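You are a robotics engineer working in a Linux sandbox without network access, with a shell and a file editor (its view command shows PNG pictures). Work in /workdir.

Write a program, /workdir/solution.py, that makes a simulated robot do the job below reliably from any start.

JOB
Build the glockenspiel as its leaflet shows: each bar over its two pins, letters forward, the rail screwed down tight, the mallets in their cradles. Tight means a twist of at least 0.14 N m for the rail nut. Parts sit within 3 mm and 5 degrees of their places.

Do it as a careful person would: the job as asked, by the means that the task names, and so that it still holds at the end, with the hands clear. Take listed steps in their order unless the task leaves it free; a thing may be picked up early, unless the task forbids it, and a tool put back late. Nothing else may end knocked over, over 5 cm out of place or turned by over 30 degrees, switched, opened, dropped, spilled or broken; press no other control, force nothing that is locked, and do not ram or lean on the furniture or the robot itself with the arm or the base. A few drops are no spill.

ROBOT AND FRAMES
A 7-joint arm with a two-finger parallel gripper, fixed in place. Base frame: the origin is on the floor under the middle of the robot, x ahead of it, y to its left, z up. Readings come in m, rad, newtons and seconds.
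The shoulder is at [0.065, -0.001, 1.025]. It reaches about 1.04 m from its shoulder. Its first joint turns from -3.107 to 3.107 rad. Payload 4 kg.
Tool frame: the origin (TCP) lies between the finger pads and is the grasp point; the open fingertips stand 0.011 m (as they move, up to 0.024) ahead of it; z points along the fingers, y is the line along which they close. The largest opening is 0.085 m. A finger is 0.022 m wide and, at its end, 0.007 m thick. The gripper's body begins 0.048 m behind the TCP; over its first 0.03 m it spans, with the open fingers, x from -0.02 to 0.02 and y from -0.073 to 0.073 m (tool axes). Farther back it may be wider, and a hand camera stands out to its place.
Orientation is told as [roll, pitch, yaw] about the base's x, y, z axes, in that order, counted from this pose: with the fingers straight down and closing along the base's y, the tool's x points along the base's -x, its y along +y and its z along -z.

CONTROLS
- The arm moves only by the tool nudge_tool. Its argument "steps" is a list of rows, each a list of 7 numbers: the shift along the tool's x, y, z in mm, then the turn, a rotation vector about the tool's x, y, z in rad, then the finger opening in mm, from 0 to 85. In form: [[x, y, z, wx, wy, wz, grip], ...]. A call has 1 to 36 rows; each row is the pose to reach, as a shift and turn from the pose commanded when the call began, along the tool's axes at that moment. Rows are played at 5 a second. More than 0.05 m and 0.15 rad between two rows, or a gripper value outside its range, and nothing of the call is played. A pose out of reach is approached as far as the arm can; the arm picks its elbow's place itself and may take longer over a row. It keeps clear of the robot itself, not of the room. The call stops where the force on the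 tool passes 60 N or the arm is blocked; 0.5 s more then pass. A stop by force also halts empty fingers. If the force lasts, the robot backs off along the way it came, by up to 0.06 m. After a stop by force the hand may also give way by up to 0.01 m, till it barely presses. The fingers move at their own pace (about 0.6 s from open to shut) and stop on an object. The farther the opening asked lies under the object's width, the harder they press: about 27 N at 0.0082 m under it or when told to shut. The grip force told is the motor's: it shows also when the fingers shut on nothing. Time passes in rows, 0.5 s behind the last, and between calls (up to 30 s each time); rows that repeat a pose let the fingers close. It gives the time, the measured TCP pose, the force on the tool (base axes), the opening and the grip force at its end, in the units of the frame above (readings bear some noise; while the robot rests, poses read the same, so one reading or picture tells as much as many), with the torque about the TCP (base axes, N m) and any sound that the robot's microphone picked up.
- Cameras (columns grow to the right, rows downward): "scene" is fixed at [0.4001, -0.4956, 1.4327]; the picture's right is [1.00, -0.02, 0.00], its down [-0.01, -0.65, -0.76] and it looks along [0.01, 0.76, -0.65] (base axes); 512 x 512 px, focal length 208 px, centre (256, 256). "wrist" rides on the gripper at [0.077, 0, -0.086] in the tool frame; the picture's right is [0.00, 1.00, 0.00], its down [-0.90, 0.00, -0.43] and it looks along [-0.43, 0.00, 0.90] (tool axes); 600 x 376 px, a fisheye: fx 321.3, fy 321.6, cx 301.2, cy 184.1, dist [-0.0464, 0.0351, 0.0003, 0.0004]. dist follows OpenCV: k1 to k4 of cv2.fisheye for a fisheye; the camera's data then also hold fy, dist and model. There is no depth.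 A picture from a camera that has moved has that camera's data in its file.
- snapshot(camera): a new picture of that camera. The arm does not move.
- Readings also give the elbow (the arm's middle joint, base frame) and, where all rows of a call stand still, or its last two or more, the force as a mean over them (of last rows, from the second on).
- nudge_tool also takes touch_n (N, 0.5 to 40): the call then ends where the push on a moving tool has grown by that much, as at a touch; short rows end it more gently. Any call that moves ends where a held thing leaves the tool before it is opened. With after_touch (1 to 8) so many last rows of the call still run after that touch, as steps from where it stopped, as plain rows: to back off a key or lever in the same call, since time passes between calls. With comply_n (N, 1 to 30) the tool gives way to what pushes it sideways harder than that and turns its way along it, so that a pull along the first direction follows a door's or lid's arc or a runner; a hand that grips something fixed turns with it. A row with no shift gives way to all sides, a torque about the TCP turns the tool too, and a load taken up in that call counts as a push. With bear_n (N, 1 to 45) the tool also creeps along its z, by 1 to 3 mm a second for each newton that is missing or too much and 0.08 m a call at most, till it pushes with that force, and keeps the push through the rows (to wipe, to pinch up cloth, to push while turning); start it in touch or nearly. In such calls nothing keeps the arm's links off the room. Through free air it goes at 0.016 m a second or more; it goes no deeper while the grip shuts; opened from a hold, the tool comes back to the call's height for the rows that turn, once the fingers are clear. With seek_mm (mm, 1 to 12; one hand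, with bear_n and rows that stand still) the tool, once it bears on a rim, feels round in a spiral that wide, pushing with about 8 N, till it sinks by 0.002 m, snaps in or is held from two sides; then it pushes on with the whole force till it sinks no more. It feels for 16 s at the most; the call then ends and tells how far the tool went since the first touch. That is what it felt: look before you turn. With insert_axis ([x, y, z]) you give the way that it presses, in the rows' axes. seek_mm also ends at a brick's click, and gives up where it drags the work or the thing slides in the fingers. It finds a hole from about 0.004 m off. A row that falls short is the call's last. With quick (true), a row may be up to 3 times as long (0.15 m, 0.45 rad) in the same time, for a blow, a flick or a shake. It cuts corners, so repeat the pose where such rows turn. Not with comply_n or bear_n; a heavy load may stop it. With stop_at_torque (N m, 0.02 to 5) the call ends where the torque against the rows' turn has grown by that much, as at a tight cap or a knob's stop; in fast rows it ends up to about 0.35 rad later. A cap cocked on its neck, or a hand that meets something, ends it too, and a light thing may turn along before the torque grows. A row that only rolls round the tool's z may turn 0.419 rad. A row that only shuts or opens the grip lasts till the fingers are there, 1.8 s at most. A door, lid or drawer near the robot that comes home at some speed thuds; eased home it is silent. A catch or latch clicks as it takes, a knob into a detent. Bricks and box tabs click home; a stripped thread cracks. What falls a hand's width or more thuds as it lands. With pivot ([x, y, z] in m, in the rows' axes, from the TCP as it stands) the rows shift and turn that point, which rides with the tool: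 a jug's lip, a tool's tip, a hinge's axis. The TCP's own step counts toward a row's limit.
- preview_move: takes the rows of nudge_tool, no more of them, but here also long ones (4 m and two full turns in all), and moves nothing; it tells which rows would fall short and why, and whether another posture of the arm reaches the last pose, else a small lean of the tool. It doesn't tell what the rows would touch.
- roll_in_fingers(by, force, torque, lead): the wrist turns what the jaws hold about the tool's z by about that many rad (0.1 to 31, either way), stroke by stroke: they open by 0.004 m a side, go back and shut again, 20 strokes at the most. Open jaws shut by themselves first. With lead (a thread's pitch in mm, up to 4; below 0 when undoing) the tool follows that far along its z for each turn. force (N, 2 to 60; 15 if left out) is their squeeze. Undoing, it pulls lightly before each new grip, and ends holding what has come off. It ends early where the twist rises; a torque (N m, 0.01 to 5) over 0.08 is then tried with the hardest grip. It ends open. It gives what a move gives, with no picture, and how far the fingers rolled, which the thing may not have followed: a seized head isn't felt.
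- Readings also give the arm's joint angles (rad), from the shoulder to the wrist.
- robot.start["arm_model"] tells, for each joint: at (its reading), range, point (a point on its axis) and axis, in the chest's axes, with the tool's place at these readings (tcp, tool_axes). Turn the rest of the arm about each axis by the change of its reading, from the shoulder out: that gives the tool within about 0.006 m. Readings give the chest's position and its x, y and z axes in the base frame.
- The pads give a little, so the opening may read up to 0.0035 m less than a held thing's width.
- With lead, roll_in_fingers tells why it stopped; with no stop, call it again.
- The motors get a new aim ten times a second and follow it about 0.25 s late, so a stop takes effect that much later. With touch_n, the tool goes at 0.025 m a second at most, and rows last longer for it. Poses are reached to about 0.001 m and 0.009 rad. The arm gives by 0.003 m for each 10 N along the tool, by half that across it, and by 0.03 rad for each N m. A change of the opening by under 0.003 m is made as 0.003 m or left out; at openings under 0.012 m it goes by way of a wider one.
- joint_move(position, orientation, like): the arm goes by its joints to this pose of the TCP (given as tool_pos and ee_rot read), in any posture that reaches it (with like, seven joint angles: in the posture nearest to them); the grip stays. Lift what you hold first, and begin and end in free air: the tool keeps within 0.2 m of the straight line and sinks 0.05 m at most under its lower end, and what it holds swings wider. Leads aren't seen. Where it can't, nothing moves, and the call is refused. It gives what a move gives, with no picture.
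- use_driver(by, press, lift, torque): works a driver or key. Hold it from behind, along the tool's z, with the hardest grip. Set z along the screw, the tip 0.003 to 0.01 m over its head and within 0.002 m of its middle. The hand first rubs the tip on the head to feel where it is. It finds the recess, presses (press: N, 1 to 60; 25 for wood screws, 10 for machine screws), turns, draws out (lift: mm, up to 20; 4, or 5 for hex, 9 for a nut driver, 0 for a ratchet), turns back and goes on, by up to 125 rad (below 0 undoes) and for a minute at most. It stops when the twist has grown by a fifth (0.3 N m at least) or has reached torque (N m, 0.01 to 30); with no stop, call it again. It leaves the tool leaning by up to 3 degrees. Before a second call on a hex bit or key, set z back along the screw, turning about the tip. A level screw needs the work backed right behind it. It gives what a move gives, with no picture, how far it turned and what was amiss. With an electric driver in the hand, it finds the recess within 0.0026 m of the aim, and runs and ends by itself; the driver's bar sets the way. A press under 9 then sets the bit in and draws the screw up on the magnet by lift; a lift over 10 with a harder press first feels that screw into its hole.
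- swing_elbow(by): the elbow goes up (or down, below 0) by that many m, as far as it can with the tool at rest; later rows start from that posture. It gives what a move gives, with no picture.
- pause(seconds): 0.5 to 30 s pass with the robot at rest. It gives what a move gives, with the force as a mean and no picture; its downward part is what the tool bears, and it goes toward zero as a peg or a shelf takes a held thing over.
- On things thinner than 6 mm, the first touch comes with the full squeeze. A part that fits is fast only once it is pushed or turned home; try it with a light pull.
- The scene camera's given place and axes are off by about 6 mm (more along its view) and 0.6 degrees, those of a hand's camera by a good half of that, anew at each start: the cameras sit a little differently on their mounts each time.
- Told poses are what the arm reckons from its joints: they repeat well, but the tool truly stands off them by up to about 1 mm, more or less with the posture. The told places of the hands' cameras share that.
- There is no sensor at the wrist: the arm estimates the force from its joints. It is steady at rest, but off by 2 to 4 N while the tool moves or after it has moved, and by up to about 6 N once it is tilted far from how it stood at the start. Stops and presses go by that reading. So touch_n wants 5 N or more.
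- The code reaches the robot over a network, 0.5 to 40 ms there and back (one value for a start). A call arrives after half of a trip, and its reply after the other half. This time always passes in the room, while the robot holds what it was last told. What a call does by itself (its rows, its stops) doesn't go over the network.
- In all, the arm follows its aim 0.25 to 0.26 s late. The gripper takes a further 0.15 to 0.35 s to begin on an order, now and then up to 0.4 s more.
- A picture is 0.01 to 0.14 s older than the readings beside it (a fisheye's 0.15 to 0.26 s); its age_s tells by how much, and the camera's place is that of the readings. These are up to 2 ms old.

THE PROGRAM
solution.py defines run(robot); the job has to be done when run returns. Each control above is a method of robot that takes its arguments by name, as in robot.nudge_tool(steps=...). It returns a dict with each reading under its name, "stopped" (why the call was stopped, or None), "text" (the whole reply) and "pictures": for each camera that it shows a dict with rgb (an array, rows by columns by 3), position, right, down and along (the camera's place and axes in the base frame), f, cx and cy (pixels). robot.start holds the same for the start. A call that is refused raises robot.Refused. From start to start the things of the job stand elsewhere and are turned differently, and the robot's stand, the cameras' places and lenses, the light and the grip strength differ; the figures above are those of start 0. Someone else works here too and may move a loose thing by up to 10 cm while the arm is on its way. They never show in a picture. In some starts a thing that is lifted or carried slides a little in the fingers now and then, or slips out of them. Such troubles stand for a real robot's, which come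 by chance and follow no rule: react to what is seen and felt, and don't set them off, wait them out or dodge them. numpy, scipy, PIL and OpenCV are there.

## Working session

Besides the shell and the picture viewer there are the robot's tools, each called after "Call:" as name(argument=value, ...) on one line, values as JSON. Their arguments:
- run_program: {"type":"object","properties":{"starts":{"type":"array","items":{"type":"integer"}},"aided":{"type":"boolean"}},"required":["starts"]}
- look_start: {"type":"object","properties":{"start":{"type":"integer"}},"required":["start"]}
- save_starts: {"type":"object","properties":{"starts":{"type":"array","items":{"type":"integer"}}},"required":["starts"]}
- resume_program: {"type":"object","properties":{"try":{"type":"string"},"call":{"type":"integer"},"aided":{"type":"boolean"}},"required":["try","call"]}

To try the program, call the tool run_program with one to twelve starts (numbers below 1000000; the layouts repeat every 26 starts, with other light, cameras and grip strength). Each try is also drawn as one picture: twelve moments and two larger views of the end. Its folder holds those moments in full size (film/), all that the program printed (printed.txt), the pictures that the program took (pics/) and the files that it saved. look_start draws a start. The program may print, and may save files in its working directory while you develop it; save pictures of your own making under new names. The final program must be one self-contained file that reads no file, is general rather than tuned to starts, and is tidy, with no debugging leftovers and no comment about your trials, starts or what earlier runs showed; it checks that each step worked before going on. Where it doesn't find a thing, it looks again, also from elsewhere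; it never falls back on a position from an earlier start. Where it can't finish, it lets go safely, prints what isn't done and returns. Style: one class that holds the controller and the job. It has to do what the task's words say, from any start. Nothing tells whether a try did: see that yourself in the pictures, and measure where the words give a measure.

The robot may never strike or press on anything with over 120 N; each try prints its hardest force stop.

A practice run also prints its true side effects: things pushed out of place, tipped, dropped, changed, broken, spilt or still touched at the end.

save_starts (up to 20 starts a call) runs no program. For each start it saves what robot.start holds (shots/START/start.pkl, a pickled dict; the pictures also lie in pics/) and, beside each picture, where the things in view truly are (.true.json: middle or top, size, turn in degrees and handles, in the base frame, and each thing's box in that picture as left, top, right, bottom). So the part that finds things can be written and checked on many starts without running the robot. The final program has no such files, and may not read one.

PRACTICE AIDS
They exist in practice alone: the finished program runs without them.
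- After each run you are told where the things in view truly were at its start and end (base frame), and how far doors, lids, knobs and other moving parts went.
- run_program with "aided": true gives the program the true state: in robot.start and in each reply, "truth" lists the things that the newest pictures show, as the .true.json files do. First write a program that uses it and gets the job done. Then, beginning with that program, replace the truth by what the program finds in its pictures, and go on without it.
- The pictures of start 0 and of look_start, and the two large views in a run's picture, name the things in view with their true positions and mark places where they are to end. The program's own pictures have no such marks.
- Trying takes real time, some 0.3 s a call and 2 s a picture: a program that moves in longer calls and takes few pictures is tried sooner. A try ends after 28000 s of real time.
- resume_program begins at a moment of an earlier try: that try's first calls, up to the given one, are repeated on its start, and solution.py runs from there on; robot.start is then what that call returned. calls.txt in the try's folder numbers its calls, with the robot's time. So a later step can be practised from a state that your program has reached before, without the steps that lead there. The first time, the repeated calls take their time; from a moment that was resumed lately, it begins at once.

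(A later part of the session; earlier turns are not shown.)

Call:
run_program(starts=[98,99,100,101,102,103,104,105,106,107,108,109])

```text
start 98: the program ran to its end; ended at 1035 s after 647 calls; force stops 0; side effects: none; picture: runs/065_start98/film.png
truly, at the start (base frame, m): glockenspiel frame middle [0.557, 0.355, 0.756], turned -50.0 degrees; tone bar middle [0.289, 0.479, 0.742], turned -42.0 degrees; tone bar middle [0.774, 0.041, 0.742], turned -46.0 degrees; tone bar middle [0.665, 0.152, 0.742], turned -46.0 degrees; tone bar middle [0.212, 0.549, 0.742], turned -42.0 degrees; tone bar middle [0.701, 0.115, 0.742], turned -46.0 degrees; tone bar middle [0.328, 0.444, 0.742], turned -42.0 degrees; tone bar middle [0.738, 0.078, 0.742], turned -46.0 degrees; tone bar middle [0.251, 0.514, 0.742], turned -42.0 degrees; keeper rail middle [0.422, 0.235, 0.729], turned -45.0 degrees; mallet middle [0.394, 0.627, 0.744], turned -42.0 degrees; mallet middle [0.851, 0.22, 0.744], turned -46.0 degrees; rail nut middle [0.529, 0.67, 0.731], turned -74.0 degrees; rail nut middle [0.627, 0.021, 0.731], turned -51.0 degrees; parts rest middle [0.31, 0.541, 0.738], turned -42.0 degrees
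truly, at the end (base frame, m): glockenspiel frame middle [0.557, 0.355, 0.756], turned -50.0 degrees; tone bar middle [0.508, 0.455, 0.759], turned -50.0 degrees; tone bar middle [0.529, 0.433, 0.759], turned -50.0 degrees; tone bar middle [0.551, 0.41, 0.759], turned -50.0 degrees; tone bar middle [0.572, 0.387, 0.759], turned -50.0 degrees; tone bar middle [0.593, 0.364, 0.759], turned -50.0 degrees; tone bar middle [0.614, 0.342, 0.759], turned -50.0 degrees; tone bar middle [0.634, 0.319, 0.759], turned -50.0 degrees; tone bar middle [0.655, 0.296, 0.759], turned -50.0 degrees; keeper rail middle [0.608, 0.398, 0.772], turned -50.0 degrees; mallet middle [0.489, 0.293, 0.751], turned -50.0 degrees; mallet middle [0.51, 0.31, 0.751], turned -50.0 degrees; rail nut middle [0.515, 0.51, 0.782], turned -97.0 degrees; rail nut middle [0.702, 0.286, 0.782], turned -61.0 degrees; parts rest middle [0.311, 0.541, 0.738], turned -42.0 degrees; parts rest middle [0.763, 0.139, 0.738], turned -45.0 degrees
truly, parts that move: c six piano key turns from 0 (shut) to 3 (open) degrees: -0 at the start, -0 to -0 on the way, -0 at the end
The glockenspiel is built.

start 99: the program ran to its end; ended at 1167 s after 716 calls; force stops 0; side effects: none; picture: runs/065_start99/film.png
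truly, at the start (base frame, m): glockenspiel frame middle [0.563, 0.286, 0.756], turned -42.0 degrees; tone bar middle [0.306, 0.445, 0.742], turned -44.0 degrees; tone bar middle [0.833, -0.012, 0.742], turned -46.0 degrees; tone bar middle [0.724, 0.099, 0.742], turned -46.0 degrees; tone bar middle [0.232, 0.517, 0.742], turned -44.0 degrees; tone bar middle [0.761, 0.062, 0.742], turned -46.0 degrees; tone bar middle [0.343, 0.408, 0.742], turned -44.0 degrees; tone bar middle [0.797, 0.025, 0.742], turned -46.0 degrees; tone bar middle [0.269, 0.481, 0.742], turned -44.0 degrees; keeper rail middle [0.473, 0.147, 0.729], turned -44.0 degrees; mallet middle [0.416, 0.589, 0.744], turned -44.0 degrees; mallet middle [0.911, 0.167, 0.744], turned -46.0 degrees; rail nut middle [0.436, 0.436, 0.731], turned -13.0 degrees; rail nut middle [0.794, 0.262, 0.731], turned -153.0 degrees; parts rest middle [0.33, 0.506, 0.738], turned -44.0 degrees; c six piano key middle [0.086, 0.676, 0.794], turned to -0.0 degrees (shut 0.0, open 3.0)
truly, at the end (base frame, m): glockenspiel frame middle [0.563, 0.289, 0.756], turned -44.0 degrees; tone bar middle [0.503, 0.382, 0.759], turned -43.0 degrees; tone bar middle [0.527, 0.362, 0.759], turned -44.0 degrees; tone bar middle [0.551, 0.342, 0.759], turned -44.0 degrees; tone bar middle [0.574, 0.321, 0.759], turned -44.0 degrees; tone bar middle [0.598, 0.303, 0.759], turned -44.0 degrees; tone bar middle [0.621, 0.282, 0.759], turned -44.0 degrees; tone bar middle [0.645, 0.263, 0.759], turned -44.0 degrees; tone bar middle [0.667, 0.241, 0.759], turned -44.0 degrees; keeper rail middle [0.61, 0.337, 0.772], turned -44.0 degrees; mallet middle [0.521, 0.239, 0.751], turned -44.0 degrees; mallet middle [0.503, 0.221, 0.751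], turned -44.0 degrees; rail nut middle [0.505, 0.439, 0.782], turned -47.0 degrees; rail nut middle [0.715, 0.236, 0.782], turned -176.0 degrees; parts rest middle [0.33, 0.506, 0.738], turned -44.0 degrees; glockenspiel leaflet middle [0.749, 0.483, 0.858], turned -45.0 degrees
truly, parts that move: c six piano key turns from 0 (shut) to 3 (open) degrees: -0 at the start, -0 to -0 on the way, -0 at the end; a sharp five piano key turns from 0 (shut) to 3 (open) degrees: -0 at the start, -0 to -0 on the way, -0 at the end; b five piano key turns from 0 (shut) to 3 (open) degrees: -0 at the start, -0 to -0 on the way, -0 at the end
The green bar: the arm stopped on its way: stopped in row 4: the held thing left the tool; the commanded pose is now the measured one.
The rail: it does not sit in its place.
The glockenspiel is built.

start 100: the program ran to its end; ended at 1042 s after 632 calls; force stops 0; side effects: none; picture: runs/065_start100/film.png
truly, at the start (base frame, m): glockenspiel frame middle [0.564, 0.282, 0.756], turned -47.0 degrees; tone bar middle [0.283, 0.404, 0.742], turned -44.0 degrees; tone bar middle [0.775, -0.049, 0.742], turned -39.0 degrees; tone bar middle [0.653, 0.049, 0.742], turned -39.0 degrees; tone bar middle [0.208, 0.476, 0.742], turned -44.0 degrees; tone bar middle [0.694, 0.016, 0.742], turned -39.0 degrees; tone bar middle [0.32, 0.368, 0.742], turned -44.0 degrees; tone bar middle [0.734, -0.017, 0.742], turned -39.0 degrees; tone bar middle [0.246, 0.44, 0.742], turned -44.0 degrees; keeper rail middle [0.434, 0.191, 0.729], turned -49.0 degrees; mallet middle [0.393, 0.549, 0.744], turned -44.0 degrees; mallet middle [0.83, 0.138, 0.744], turned -39.0 degrees; rail nut middle [0.495, 0.639, 0.731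], turned -30.0 degrees; rail nut middle [0.787, 0.049, 0.736], turned -97.0 degrees; parts rest middle [0.306, 0.465, 0.738], turned -44.0 degrees; c six piano key middle [0.086, 0.676, 0.794], turned to -0.0 degrees (shut 0.0, open 3.0)
truly, at the end (base frame, m): glockenspiel frame middle [0.564, 0.283, 0.756], turned -47.0 degrees; tone bar middle [0.51, 0.38, 0.759], turned -47.0 degrees; tone bar middle [0.533, 0.359, 0.759], turned -48.0 degrees; tone bar middle [0.556, 0.338, 0.759], turned -48.0 degrees; tone bar middle [0.578, 0.316, 0.759], turned -47.0 degrees; tone bar middle [0.6, 0.294, 0.759], turned -47.0 degrees; tone bar middle [0.622, 0.274, 0.759], turned -47.0 degrees; tone bar middle [0.645, 0.251, 0.759], turned -47.0 degrees; tone bar middle [0.666, 0.229, 0.759], turned -47.0 degrees; keeper rail middle [0.614, 0.328, 0.772], turned -47.0 degrees; mallet middle [0.5, 0.218, 0.751], turned -47.0 degrees; mallet middle [0.519, 0.235, 0.751], turned -47.0 degrees; rail nut middle [0.515, 0.436, 0.782], turned -52.0 degrees; rail nut middle [0.713, 0.221, 0.782], turned -98.0 degrees; parts rest middle [0.306, 0.465, 0.738], turned -44.0 degrees; parts rest middle [0.752, 0.047, 0.738], turned -39.0 degrees
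truly, parts that move: c six piano key turns from 0 (shut) to 3 (open) degrees: -0 at the start, -0 to -0 on the way, -0 at the end
The glockenspiel is built.

start 101: the program ran to its end; ended at 1089 s after 674 calls; force stops 0; side effects: none; picture: runs/065_start101/film.png
truly, at the start (base frame, m): glockenspiel frame middle [0.551, 0.361, 0.756], turned -40.0 degrees; tone bar middle [0.292, 0.482, 0.742], turned -44.0 degrees; tone bar middle [0.795, 0.031, 0.742], turned -41.0 degrees; tone bar middle [0.677, 0.133, 0.742], turned -41.0 degrees; tone bar middle [0.217, 0.554, 0.742], turned -44.0 degrees; tone bar middle [0.717, 0.099, 0.742], turned -41.0 degrees; tone bar middle [0.329, 0.446, 0.742], turned -44.0 degrees; tone bar middle [0.756, 0.065, 0.742], turned -41.0 degrees; tone bar middle [0.255, 0.518, 0.742], turned -44.0 degrees; keeper rail middle [0.424, 0.242, 0.729], turned -48.0 degrees; mallet middle [0.402, 0.627, 0.744], turned -44.0 degrees; mallet middle [0.857, 0.216, 0.744], turned -41.0 degrees; rail nut middle [0.335, 0.621, 0.736], turned 72.0 degrees; parts rest middle [0.315, 0.543, 0.738], turned -44.0 degrees
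truly, at the end (base frame, m): glockenspiel frame middle [0.549, 0.361, 0.756], turned -40.0 degrees; tone bar middle [0.483, 0.451, 0.759], turned -40.0 degrees; tone bar middle [0.508, 0.432, 0.759], turned -40.0 degrees; tone bar middle [0.533, 0.415, 0.759], turned -41.0 degrees; tone bar middle [0.558, 0.395, 0.759], turned -40.0 degrees; tone bar middle [0.583, 0.376, 0.759], turned -40.0 degrees; tone bar middle [0.608, 0.358, 0.759], turned -40.0 degrees; tone bar middle [0.632, 0.339, 0.759], turned -40.0 degrees; tone bar middle [0.656, 0.32, 0.759], turned -40.0 degrees; keeper rail middle [0.592, 0.412, 0.772], turned -41.0 degrees; mallet middle [0.493, 0.288, 0.751], turned -40.0 degrees; mallet middle [0.509, 0.309, 0.751], turned -40.0 degrees; rail nut middle [0.482, 0.507, 0.782], turned 29.0 degrees; rail nut middle [0.704, 0.317, 0.782], turned -57.0 degrees; parts rest middle [0.316, 0.543, 0.738], turned -44.0 degrees; parts rest middle [0.776, 0.128, 0.738], turned -41.0 degrees
truly, parts that move: c six piano key turns from 0 (shut) to 3 (open) degrees: -0 at the start, -0 to -0 on the way, -0 at the end; b five piano key turns from 0 (shut) to 3 (open) degrees: -0 at the start, -0 to -0 on the way, -0 at the end; a sharp five piano key turns from 0 (shut) to 3 (open) degrees: -0 at the start, -0 to -0 on the way, -0 at the end
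The glockenspiel is built.

start 102: the program ran to its end; ended at 1075 s after 675 calls; force stops 0; side effects: none; picture: runs/065_start102/film.png
truly, at the start (base frame, m): glockenspiel frame middle [0.591, 0.456, 0.756], turned -48.0 degrees; tone bar middle [0.291, 0.537, 0.742], turned -44.0 degrees; tone bar middle [0.803, 0.112, 0.742], turned -44.0 degrees; tone bar middle [0.69, 0.22, 0.742], turned -44.0 degrees; tone bar middle [0.216, 0.61, 0.742], turned -44.0 degrees; tone bar middle [0.727, 0.184, 0.742], turned -44.0 degrees; tone bar middle [0.329, 0.501, 0.742], turned -44.0 degrees; tone bar middle [0.765, 0.148, 0.742], turned -44.0 degrees; tone bar middle [0.254, 0.573, 0.742], turned -44.0 degrees; keeper rail middle [0.472, 0.305, 0.729], turned -51.0 degrees; mallet middle [0.4, 0.683, 0.744], turned -44.0 degrees; mallet middle [0.874, 0.294, 0.744], turned -44.0 degrees; rail nut middle [0.449, 0.368, 0.731], turned -1.0 degrees; rail nut middle [0.591, 0.139, 0.731], turned 59.0 degrees
truly, at the end (base frame, m): glockenspiel frame middle [0.585, 0.454, 0.756], turned -49.0 degrees; tone bar middle [0.534, 0.553, 0.759], turned -49.0 degrees; tone bar middle [0.556, 0.531, 0.759], turned -49.0 degrees; tone bar middle [0.578, 0.509, 0.759], turned -49.0 degrees; tone bar middle [0.598, 0.487, 0.759], turned -49.0 degrees; tone bar middle [0.62, 0.465, 0.759], turned -49.0 degrees; tone bar middle [0.642, 0.443, 0.759], turned -49.0 degrees; tone bar middle [0.664, 0.42, 0.759], turned -49.0 degrees; tone bar middle [0.684, 0.397, 0.759], turned -49.0 degrees; keeper rail middle [0.636, 0.498, 0.772], turned -49.0 degrees; mallet middle [0.519, 0.392, 0.751], turned -50.0 degrees; mallet middle [0.538, 0.409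, 0.751], turned -50.0 degrees; rail nut middle [0.542, 0.609, 0.782], turned -71.0 degrees; rail nut middle [0.732, 0.388, 0.782], turned -2.0 degrees; parts rest middle [0.315, 0.599, 0.738], turned -44.0 degrees; glockenspiel leaflet middle [0.73, 0.639, 0.858], turned -45.0 degrees
truly, parts that move: c six piano key turns from 0 (shut) to 3 (open) degrees: -0 at the start, -0 to -0 on the way, -0 at the end; a sharp five piano key turns from 0 (shut) to 3 (open) degrees: -0 at the start, -0 to -0 on the way, -0 at the end; b five piano key turns from 0 (shut) to 3 (open) degrees: -0 at the start, -0 to -0 on the way, -0 at the end
The glockenspiel is built.

start 103: the program ran to its end; ended at 1095 s after 673 calls; force stops 0; side effects: none; picture: runs/065_start103/film.png
truly, at the start (base frame, m): glockenspiel frame middle [0.561, 0.363, 0.756], turned -47.0 degrees; tone bar middle [0.281, 0.48, 0.742], turned -48.0 degrees; tone bar middle [0.79, 0.035, 0.742], turned -34.0 degrees; tone bar middle [0.661, 0.122, 0.742], turned -34.0 degrees; tone bar middle [0.211, 0.558, 0.742], turned -48.0 degrees; tone bar middle [0.704, 0.093, 0.742], turned -34.0 degrees; tone bar middle [0.316, 0.442, 0.742], turned -48.0 degrees; tone bar middle [0.747, 0.064, 0.742], turned -34.0 degrees; tone bar middle [0.246, 0.519, 0.742], turned -48.0 degrees; keeper rail middle [0.434, 0.268, 0.729], turned -38.0 degrees; mallet middle [0.4, 0.618, 0.744], turned -48.0 degrees; mallet middle [0.829, 0.226, 0.744], turned -34.0 degrees; rail nut middle [0.312, 0.615, 0.736], turned 21.0 degrees
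truly, at the end (base frame, m): glockenspiel frame middle [0.559, 0.363, 0.756], turned -47.0 degrees; tone bar middle [0.504, 0.461, 0.759], turned -46.0 degrees; tone bar middle [0.527, 0.439, 0.759], turned -47.0 degrees; tone bar middle [0.55, 0.418, 0.759], turned -46.0 degrees; tone bar middle [0.572, 0.396, 0.759], turned -47.0 degrees; tone bar middle [0.595, 0.375, 0.759], turned -47.0 degrees; tone bar middle [0.617, 0.354, 0.759], turned -47.0 degrees; tone bar middle [0.639, 0.333, 0.759], turned -47.0 degrees; tone bar middle [0.661, 0.311, 0.759], turned -47.0 degrees; keeper rail middle [0.607, 0.41, 0.772], turned -47.0 degrees; mallet middle [0.495, 0.298, 0.751], turned -47.0 degrees; mallet middle [0.513, 0.317, 0.751], turned -47.0 degrees; rail nut middle [0.509, 0.516, 0.782], turned -21.0 degrees; rail nut middle [0.708, 0.302, 0.782], turned 88.0 degrees; parts rest middle [0.308, 0.54, 0.738], turned -48.0 degrees; parts rest middle [0.76, 0.129, 0.738], turned -34.0 degrees
truly, parts that move: c six piano key turns from 0 (shut) to 3 (open) degrees: -0 at the start, -0 to -0 on the way, -0 at the end; b five piano key turns from 0 (shut) to 3 (open) degrees: -0 at the start, -0 to -0 on the way, -0 at the end
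The blue bar: the arm stopped on its way: stopped in row 12: the held thing left the tool; the commanded pose is now the measured one.
The glockenspiel is built.

start 104: the program ran to its end; ended at 1110 s after 690 calls; force stops 0; side effects: none; picture: runs/065_start104/film.png
truly, at the start (base frame, m): glockenspiel frame middle [0.569, 0.305, 0.756], turned -45.0 degrees; tone bar middle [0.301, 0.427, 0.742], turned -46.0 degrees; tone bar middle [0.763, -0.037, 0.742], turned -41.0 degrees; tone bar middle [0.645, 0.065, 0.742], turned -41.0 degrees; tone bar middle [0.229, 0.502, 0.742], turned -46.0 degrees; tone bar middle [0.684, 0.031, 0.742], turned -41.0 degrees; tone bar middle [0.337, 0.389, 0.742], turned -46.0 degrees; tone bar middle [0.724, -0.003, 0.742], turned -41.0 degrees; tone bar middle [0.265, 0.464, 0.742], turned -46.0 degrees; keeper rail middle [0.43, 0.184, 0.729], turned -48.0 degrees; mallet middle [0.416, 0.568, 0.744], turned -46.0 degrees; mallet middle [0.825, 0.148, 0.744], turned -41.0 degrees; rail nut middle [0.323, 0.537, 0.736], turned -44.0 degrees; rail nut middle [0.99, 0.262, 0.731], turned 114.0 degrees; parts rest middle [0.743, 0.06, 0.738], turned -41.0 degrees
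truly, at the end (base frame, m): glockenspiel frame middle [0.568, 0.305, 0.756], turned -46.0 degrees; tone bar middle [0.51, 0.401, 0.759], turned -45.0 degrees; tone bar middle [0.534, 0.38, 0.759], turned -46.0 degrees; tone bar middle [0.557, 0.359, 0.759], turned -45.0 degrees; tone bar middle [0.58, 0.338, 0.759], turned -46.0 degrees; tone bar middle [0.603, 0.318, 0.759], turned -46.0 degrees; tone bar middle [0.626, 0.296, 0.759], turned -46.0 degrees; tone bar middle [0.65, 0.276, 0.759], turned -45.0 degrees; tone bar middle [0.671, 0.254, 0.759], turned -46.0 degrees; keeper rail middle [0.616, 0.352, 0.772], turned -46.0 degrees; mallet middle [0.505, 0.238, 0.751], turned -46.0 degrees; mallet middle [0.524, 0.256, 0.751], turned -45.0 degrees; rail nut middle [0.514, 0.456, 0.782], turned -58.0 degrees; rail nut middle [0.719, 0.248, 0.782], turned 147.0 degrees; glockenspiel leaflet middle [0.752, 0.436, 0.858], turned -45.0 degrees; parts rest middle [0.743, 0.06, 0.738], turned -41.0 degrees
truly, parts that move: c six piano key turns from 0 (shut) to 3 (open) degrees: -0 at the start, -0 to -0 on the way, -0 at the end; a sharp five piano key turns from 0 (shut) to 3 (open) degrees: -0 at the start, -0 to -0 on the way, -0 at the end; b five piano key turns from 0 (shut) to 3 (open) degrees: -0 at the start, -0 to -0 on the way, -0 at the end
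The orange bar: the arm stopped on its way: stopped in row 22: the held thing left the tool; the commanded pose is now the measured one.
The pink bar: the arm stopped on its way: stopped in row 8: the held thing left the tool; the commanded pose is now the measured one.
The glockenspiel is built.

start 105: the program ran to its end; ended at 1382 s after 848 calls; force stops 0; side effects: none; picture: runs/065_start105/film.png
truly, at the start (base frame, m): glockenspiel frame middle [0.561, 0.366, 0.756], turned -46.0 degrees; tone bar middle [0.317, 0.499, 0.742], turned -45.0 degrees; tone bar middle [0.767, 0.063, 0.742], turned -46.0 degrees; tone bar middle [0.659, 0.175, 0.742], turned -46.0 degrees; tone bar middle [0.243, 0.572, 0.742], turned -45.0 degrees; tone bar middle [0.695, 0.138, 0.742], turned -46.0 degrees; tone bar middle [0.354, 0.462, 0.742], turned -45.0 degrees; tone bar middle [0.731, 0.1, 0.742], turned -46.0 degrees; tone bar middle [0.28, 0.535, 0.742], turned -45.0 degrees; keeper rail middle [0.451, 0.254, 0.729], turned -45.0 degrees; mallet middle [0.428, 0.643, 0.744], turned -45.0 degrees; mallet middle [0.846, 0.241, 0.744], turned -46.0 degrees; rail nut middle [0.341, 0.308, 0.731], turned -34.0 degrees; rail nut middle [0.501, 0.235, 0.731], turned -133.0 degrees; parts rest middle [0.757, 0.161, 0.738], turned -46.0 degrees; patch lead middle [0.828, -0.108, 0.728]
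truly, at the end (base frame, m): glockenspiel frame middle [0.56, 0.367, 0.756], turned -46.0 degrees; tone bar middle [0.504, 0.464, 0.759], turned -47.0 degrees; tone bar middle [0.527, 0.443, 0.759], turned -46.0 degrees; tone bar middle [0.551, 0.422, 0.759], turned -46.0 degrees; tone bar middle [0.572, 0.401, 0.759], turned -46.0 degrees; tone bar middle [0.595, 0.379, 0.759], turned -47.0 degrees; tone bar middle [0.618, 0.358, 0.759], turned -46.0 degrees; tone bar middle [0.641, 0.337, 0.759], turned -46.0 degrees; tone bar middle [0.662, 0.316, 0.759], turned -46.0 degrees; keeper rail middle [0.609, 0.413, 0.772], turned -47.0 degrees; mallet middle [0.497, 0.301, 0.751], turned -46.0 degrees; mallet middle [0.515, 0.32, 0.751], turned -47.0 degrees; rail nut middle [0.509, 0.52, 0.782], turned -74.0 degrees; rail nut middle [0.71, 0.308, 0.782], turned -168.0 degrees; parts rest middle [0.341, 0.56, 0.738], turned -44.0 degrees; parts rest middle [0.757, 0.161, 0.738], turned -46.0 degrees
truly, parts that move: c six piano key turns from 0 (shut) to 3 (open) degrees: -0 at the start, -0 to -0 on the way, -0 at the end
The green bar: the arm stopped on its way: stopped in row 13: the held thing left the tool; the commanded pose is now the measured one.
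The green bar: the fingers did not close on it.
The green bar: it is not where it was.
The green bar: it is not where it was.
The teal bar: the fingers did not close on it.
The pink bar: the arm stopped on its way: stopped in row 5: the held thing left the tool; the commanded pose is now the measured one.
The front mallet: it does not sit in its place.
The glockenspiel is built.

start 106: the program ran to its end; ended at 1094 s after 672 calls; force stops 0; side effects: none; picture: runs/065_start106/film.png
truly, at the start (base frame, m): glockenspiel frame middle [0.464, 0.327, 0.756], turned -49.0 degrees; tone bar middle [0.189, 0.451, 0.742], turned -45.0 degrees; tone bar middle [0.647, -0.009, 0.742], turned -45.0 degrees; tone bar middle [0.536, 0.101, 0.742], turned -45.0 degrees; tone bar middle [0.116, 0.525, 0.742], turned -45.0 degrees; tone bar middle [0.573, 0.065, 0.742], turned -45.0 degrees; tone bar middle [0.226, 0.414, 0.742], turned -45.0 degrees; tone bar middle [0.61, 0.028, 0.742], turned -45.0 degrees; tone bar middle [0.153, 0.488, 0.742], turned -45.0 degrees; keeper rail middle [0.359, 0.207, 0.729], turned -46.0 degrees; mallet middle [0.302, 0.594, 0.744], turned -45.0 degrees; mallet middle [0.721, 0.172, 0.744], turned -45.0 degrees; rail nut middle [0.394, 0.114, 0.731], turned 77.0 degrees; parts rest middle [0.634, 0.089, 0.738], turned -45.0 degrees; patch lead middle [0.722, -0.143, 0.728]; patch lead middle [0.782, -0.082, 0.728]
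truly, at the end (base frame, m): glockenspiel frame middle [0.464, 0.328, 0.756], turned -49.0 degrees; tone bar middle [0.413, 0.428, 0.759], turned -49.0 degrees; tone bar middle [0.435, 0.406, 0.759], turned -49.0 degrees; tone bar middle [0.456, 0.384, 0.759], turned -49.0 degrees; tone bar middle [0.477, 0.361, 0.759], turned -49.0 degrees; tone bar middle [0.499, 0.339, 0.759], turned -49.0 degrees; tone bar middle [0.521, 0.317, 0.759], turned -49.0 degrees; tone bar middle [0.543, 0.295, 0.759], turned -50.0 degrees; tone bar middle [0.563, 0.271, 0.759], turned -49.0 degrees; keeper rail middle [0.515, 0.372, 0.772], turned -49.0 degrees; mallet middle [0.397, 0.267, 0.751], turned -49.0 degrees; mallet middle [0.416, 0.283, 0.751], turned -49.0 degrees; rail nut middle [0.42, 0.483, 0.782], turned 124.0 degrees; rail nut middle [0.61, 0.262, 0.782], turned 47.0 degrees; parts rest middle [0.634, 0.089, 0.738], turned -45.0 degrees; parts rest middle [0.214, 0.512, 0.738], turned -45.0 degrees
truly, parts that move: a sharp five piano key turns from 0 (shut) to 3 (open) degrees: -0 at the start, -0 to -0 on the way, -0 at the end; b five piano key turns from 0 (shut) to 3 (open) degrees: -0 at the start, -0 to -0 on the way, -0 at the end; c six piano key turns from 0 (shut) to 3 (open) degrees: -0 at the start, -0 to -0 on the way, -0 at the end; g sharp five piano key turns from 0 (shut) to 3 (open) degrees: -0 at the start, -0 to -0 on the way, -0 at the end
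The pink bar: it does not lie well in the fingers.
The glockenspiel is built.

start 107: the program ran to its end; ended at 1088 s after 714 calls; force stops 0; side effects: none; picture: runs/065_start107/film.png
truly, at the start (base frame, m): glockenspiel frame middle [0.598, 0.407, 0.756], turned -50.0 degrees; tone bar middle [0.354, 0.538, 0.742], turned -44.0 degrees; tone bar middle [0.788, 0.057, 0.742], turned -42.0 degrees; tone bar middle [0.672, 0.161, 0.742], turned -42.0 degrees; tone bar middle [0.28, 0.611, 0.742], turned -44.0 degrees; tone bar middle [0.711, 0.126, 0.742], turned -42.0 degrees; tone bar middle [0.391, 0.502, 0.742], turned -44.0 degrees; tone bar middle [0.75, 0.091, 0.742], turned -42.0 degrees; tone bar middle [0.317, 0.574, 0.742], turned -44.0 degrees; keeper rail middle [0.479, 0.284, 0.729], turned -45.0 degrees; mallet middle [0.464, 0.683, 0.744], turned -44.0 degrees; mallet middle [0.854, 0.241, 0.744], turned -42.0 degrees; rail nut middle [0.366, 0.667, 0.736], turned 82.0 degrees; rail nut middle [0.517, 0.196, 0.731], turned -135.0 degrees; parts rest middle [0.77, 0.153, 0.738], turned -42.0 degrees
truly, at the end (base frame, m): glockenspiel frame middle [0.597, 0.407, 0.756], turned -51.0 degrees; tone bar middle [0.548, 0.507, 0.759], turned -50.0 degrees; tone bar middle [0.569, 0.485, 0.759], turned -51.0 degrees; tone bar middle [0.591, 0.462, 0.759], turned -51.0 degrees; tone bar middle [0.611, 0.439, 0.759], turned -51.0 degrees; tone bar middle [0.632, 0.416, 0.759], turned -50.0 degrees; tone bar middle [0.653, 0.393, 0.759], turned -50.0 degrees; tone bar middle [0.674, 0.371, 0.759], turned -50.0 degrees; tone bar middle [0.696, 0.347, 0.759], turned -50.0 degrees; keeper rail middle [0.648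, 0.45, 0.772], turned -51.0 degrees; mallet middle [0.529, 0.345, 0.751], turned -50.0 degrees; mallet middle [0.549, 0.362, 0.751], turned -51.0 degrees; rail nut middle [0.556, 0.562, 0.782], turned 50.0 degrees; rail nut middle [0.742, 0.337, 0.782], turned -170.0 degrees; parts rest middle [0.378, 0.599, 0.738], turned -44.0 degrees; glockenspiel leaflet middle [0.791, 0.565, 0.858], turned -46.0 degrees
truly, parts that move: c six piano key turns from 0 (shut) to 3 (open) degrees: -0 at the start, -0 to -0 on the way, -0 at the end; a sharp five piano key turns from 0 (shut) to 3 (open) degrees: -0 at the start, -0 to -0 on the way, -0 at the end; b five piano key turns from 0 (shut) to 3 (open) degrees: -0 at the start, -0 to -0 on the way, -0 at the end
The glockenspiel is built.

start 108: the program ran to its end; ended at 1051 s after 647 calls; force stops 0; side effects: none; picture: runs/065_start108/film.png
truly, at the start (base frame, m): glockenspiel frame middle [0.538, 0.326, 0.756], turned -41.0 degrees; tone bar middle [0.273, 0.468, 0.742], turned -46.0 degrees; tone bar middle [0.728, -0.032, 0.742], turned -47.0 degrees; tone bar middle [0.621, 0.082, 0.742], turned -47.0 degrees; tone bar middle [0.201, 0.543, 0.742], turned -46.0 degrees; tone bar middle [0.657, 0.044, 0.742], turned -47.0 degrees; tone bar middle [0.309, 0.43, 0.742], turned -46.0 degrees; tone bar middle [0.692, 0.006, 0.742], turned -47.0 degrees; tone bar middle [0.237, 0.506, 0.742], turned -46.0 degrees; keeper rail middle [0.388, 0.218, 0.729], turned -41.0 degrees; mallet middle [0.388, 0.609, 0.744], turned -46.0 degrees; mallet middle [0.809, 0.145, 0.744], turned -47.0 degrees; rail nut middle [0.311, 0.589, 0.736], turned 26.0 degrees; parts rest middle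 [0.298, 0.528, 0.738], turned -46.0 degrees; c six piano key middle [0.051, 0.711, 0.794], turned to -0.0 degrees (shut 0.0, open 3.0); b five piano key middle [0.029, 0.719, 0.794], turned to -0.0 degrees (shut 0.0, open 3.0)
truly, at the end (base frame, m): glockenspiel frame middle [0.538, 0.326, 0.756], turned -41.0 degrees; tone bar middle [0.473, 0.416, 0.759], turned -40.0 degrees; tone bar middle [0.498, 0.398, 0.759], turned -41.0 degrees; tone bar middle [0.523, 0.38, 0.759], turned -40.0 degrees; tone bar middle [0.547, 0.361, 0.759], turned -41.0 degrees; tone bar middle [0.572, 0.342, 0.759], turned -41.0 degrees; tone bar middle [0.596, 0.322, 0.759], turned -41.0 degrees; tone bar middle [0.621, 0.304, 0.759], turned -41.0 degrees; tone bar middle [0.645, 0.284, 0.759], turned -41.0 degrees; keeper rail middle [0.582, 0.377, 0.772], turned -41.0 degrees; mallet middle [0.481, 0.254, 0.751], turned -41.0 degrees; mallet middle [0.498, 0.273, 0.751], turned -41.0 degrees; rail nut middle [0.472, 0.472, 0.782], turned -19.0 degrees; rail nut middle [0.693, 0.282, 0.782], turned -156.0 degrees; parts rest middle [0.719, 0.066, 0.738], turned -47.0 degrees; glockenspiel leaflet middle [0.786, 0.433, 0.858], turned -48.0 degrees
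truly, parts that move: c six piano key turns from 0 (shut) to 3 (open) degrees: -0 at the start, -0 to -0 on the way, -0 at the end; b five piano key turns from 0 (shut) to 3 (open) degrees: -0 at the start, -0 to -0 on the way, -0 at the end; a sharp five piano key turns from 0 (shut) to 3 (open) degrees: -0 at the start, -0 to -0 on the way, -0 at the end
The glockenspiel is built.

start 109: the program ran to its end; ended at 1040 s after 656 calls; force stops 0; side effects: none; picture: runs/065_start109/film.png
truly, at the start (base frame, m): glockenspiel frame middle [0.559, 0.364, 0.756], turned -45.0 degrees; tone bar middle [0.298, 0.502, 0.742], turned -47.0 degrees; tone bar middle [0.815, 0.044, 0.742], turned -46.0 degrees; tone bar middle [0.706, 0.156, 0.742], turned -46.0 degrees; tone bar middle [0.226, 0.578, 0.742], turned -47.0 degrees; tone bar middle [0.743, 0.119, 0.742], turned -46.0 degrees; tone bar middle [0.333, 0.464, 0.742], turned -47.0 degrees; tone bar middle [0.779, 0.082, 0.742], turned -46.0 degrees; tone bar middle [0.262, 0.54, 0.742], turned -47.0 degrees; keeper rail middle [0.427, 0.262, 0.729], turned 130.0 degrees; mallet middle [0.413, 0.642, 0.744], turned -47.0 degrees; mallet middle [0.893, 0.223, 0.744], turned -46.0 degrees; c six piano key middle [0.086, 0.747, 0.794], turned to -0.0 degrees (shut 0.0, open 3.0); b five piano key middle [0.064, 0.755, 0.794], turned to -0.0 degrees (shut 0.0, open 3.0); a five piano key middle [0.047, 0.772, 0.794], turned to -0.0 degrees (shut 0.0, open 3.0); parts rest middle [0.323, 0.562, 0.738], turned -47.0 degrees
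truly, at the end (base frame, m): glockenspiel frame middle [0.559, 0.363, 0.756], turned -45.0 degrees; tone bar middle [0.502, 0.459, 0.759], turned -46.0 degrees; tone bar middle [0.526, 0.438, 0.759], turned -45.0 degrees; tone bar middle [0.549, 0.417, 0.759], turned -45.0 degrees; tone bar middle [0.571, 0.396, 0.759], turned -45.0 degrees; tone bar middle [0.595, 0.376, 0.759], turned -46.0 degrees; tone bar middle [0.618, 0.355, 0.759], turned -45.0 degrees; tone bar middle [0.64, 0.334, 0.759], turned -45.0 degrees; tone bar middle [0.663, 0.313, 0.759], turned -45.0 degrees; keeper rail middle [0.607, 0.41, 0.772], turned 134.0 degrees; mallet middle [0.515, 0.313, 0.751], turned -45.0 degrees; mallet middle [0.497, 0.296, 0.751], turned -45.0 degrees; rail nut middle [0.505, 0.514, 0.782], turned 45.0 degrees; rail nut middle [0.71, 0.306, 0.782], turned 131.0 degrees; parts rest middle [0.324, 0.563, 0.738], turned -47.0 degrees; glockenspiel leaflet middle [0.749, 0.554, 0.858], turned -45.0 degrees
truly, parts that move: c six piano key turns from 0 (shut) to 3 (open) degrees: -0 at the start, -0 to -0 on the way, -0 at the end; b five piano key turns from 0 (shut) to 3 (open) degrees: -0 at the start, -0 to -0 on the way, -0 at the end; a five piano key turns from 0 (shut) to 3 (open) degrees: -0 at the start, -0 to -0 on the way, -0 at the end; a sharp five piano key turns from 0 (shut) to 3 (open) degrees: -0 at the start, -0 to -0 on the way, -0 at the end
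The glockenspiel is built.
```

View /workdir/runs/065_start105/film.png

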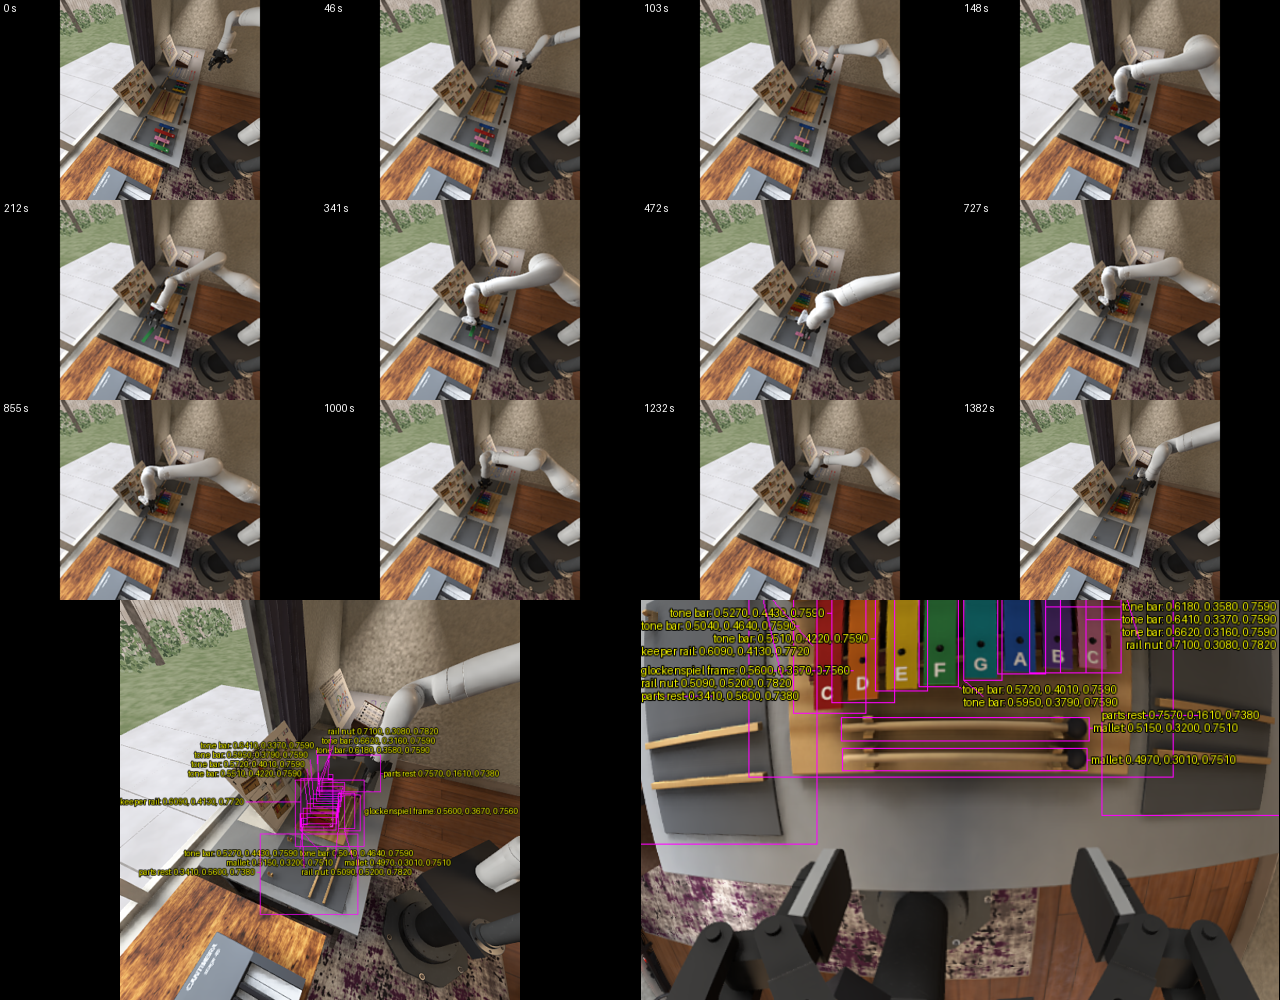

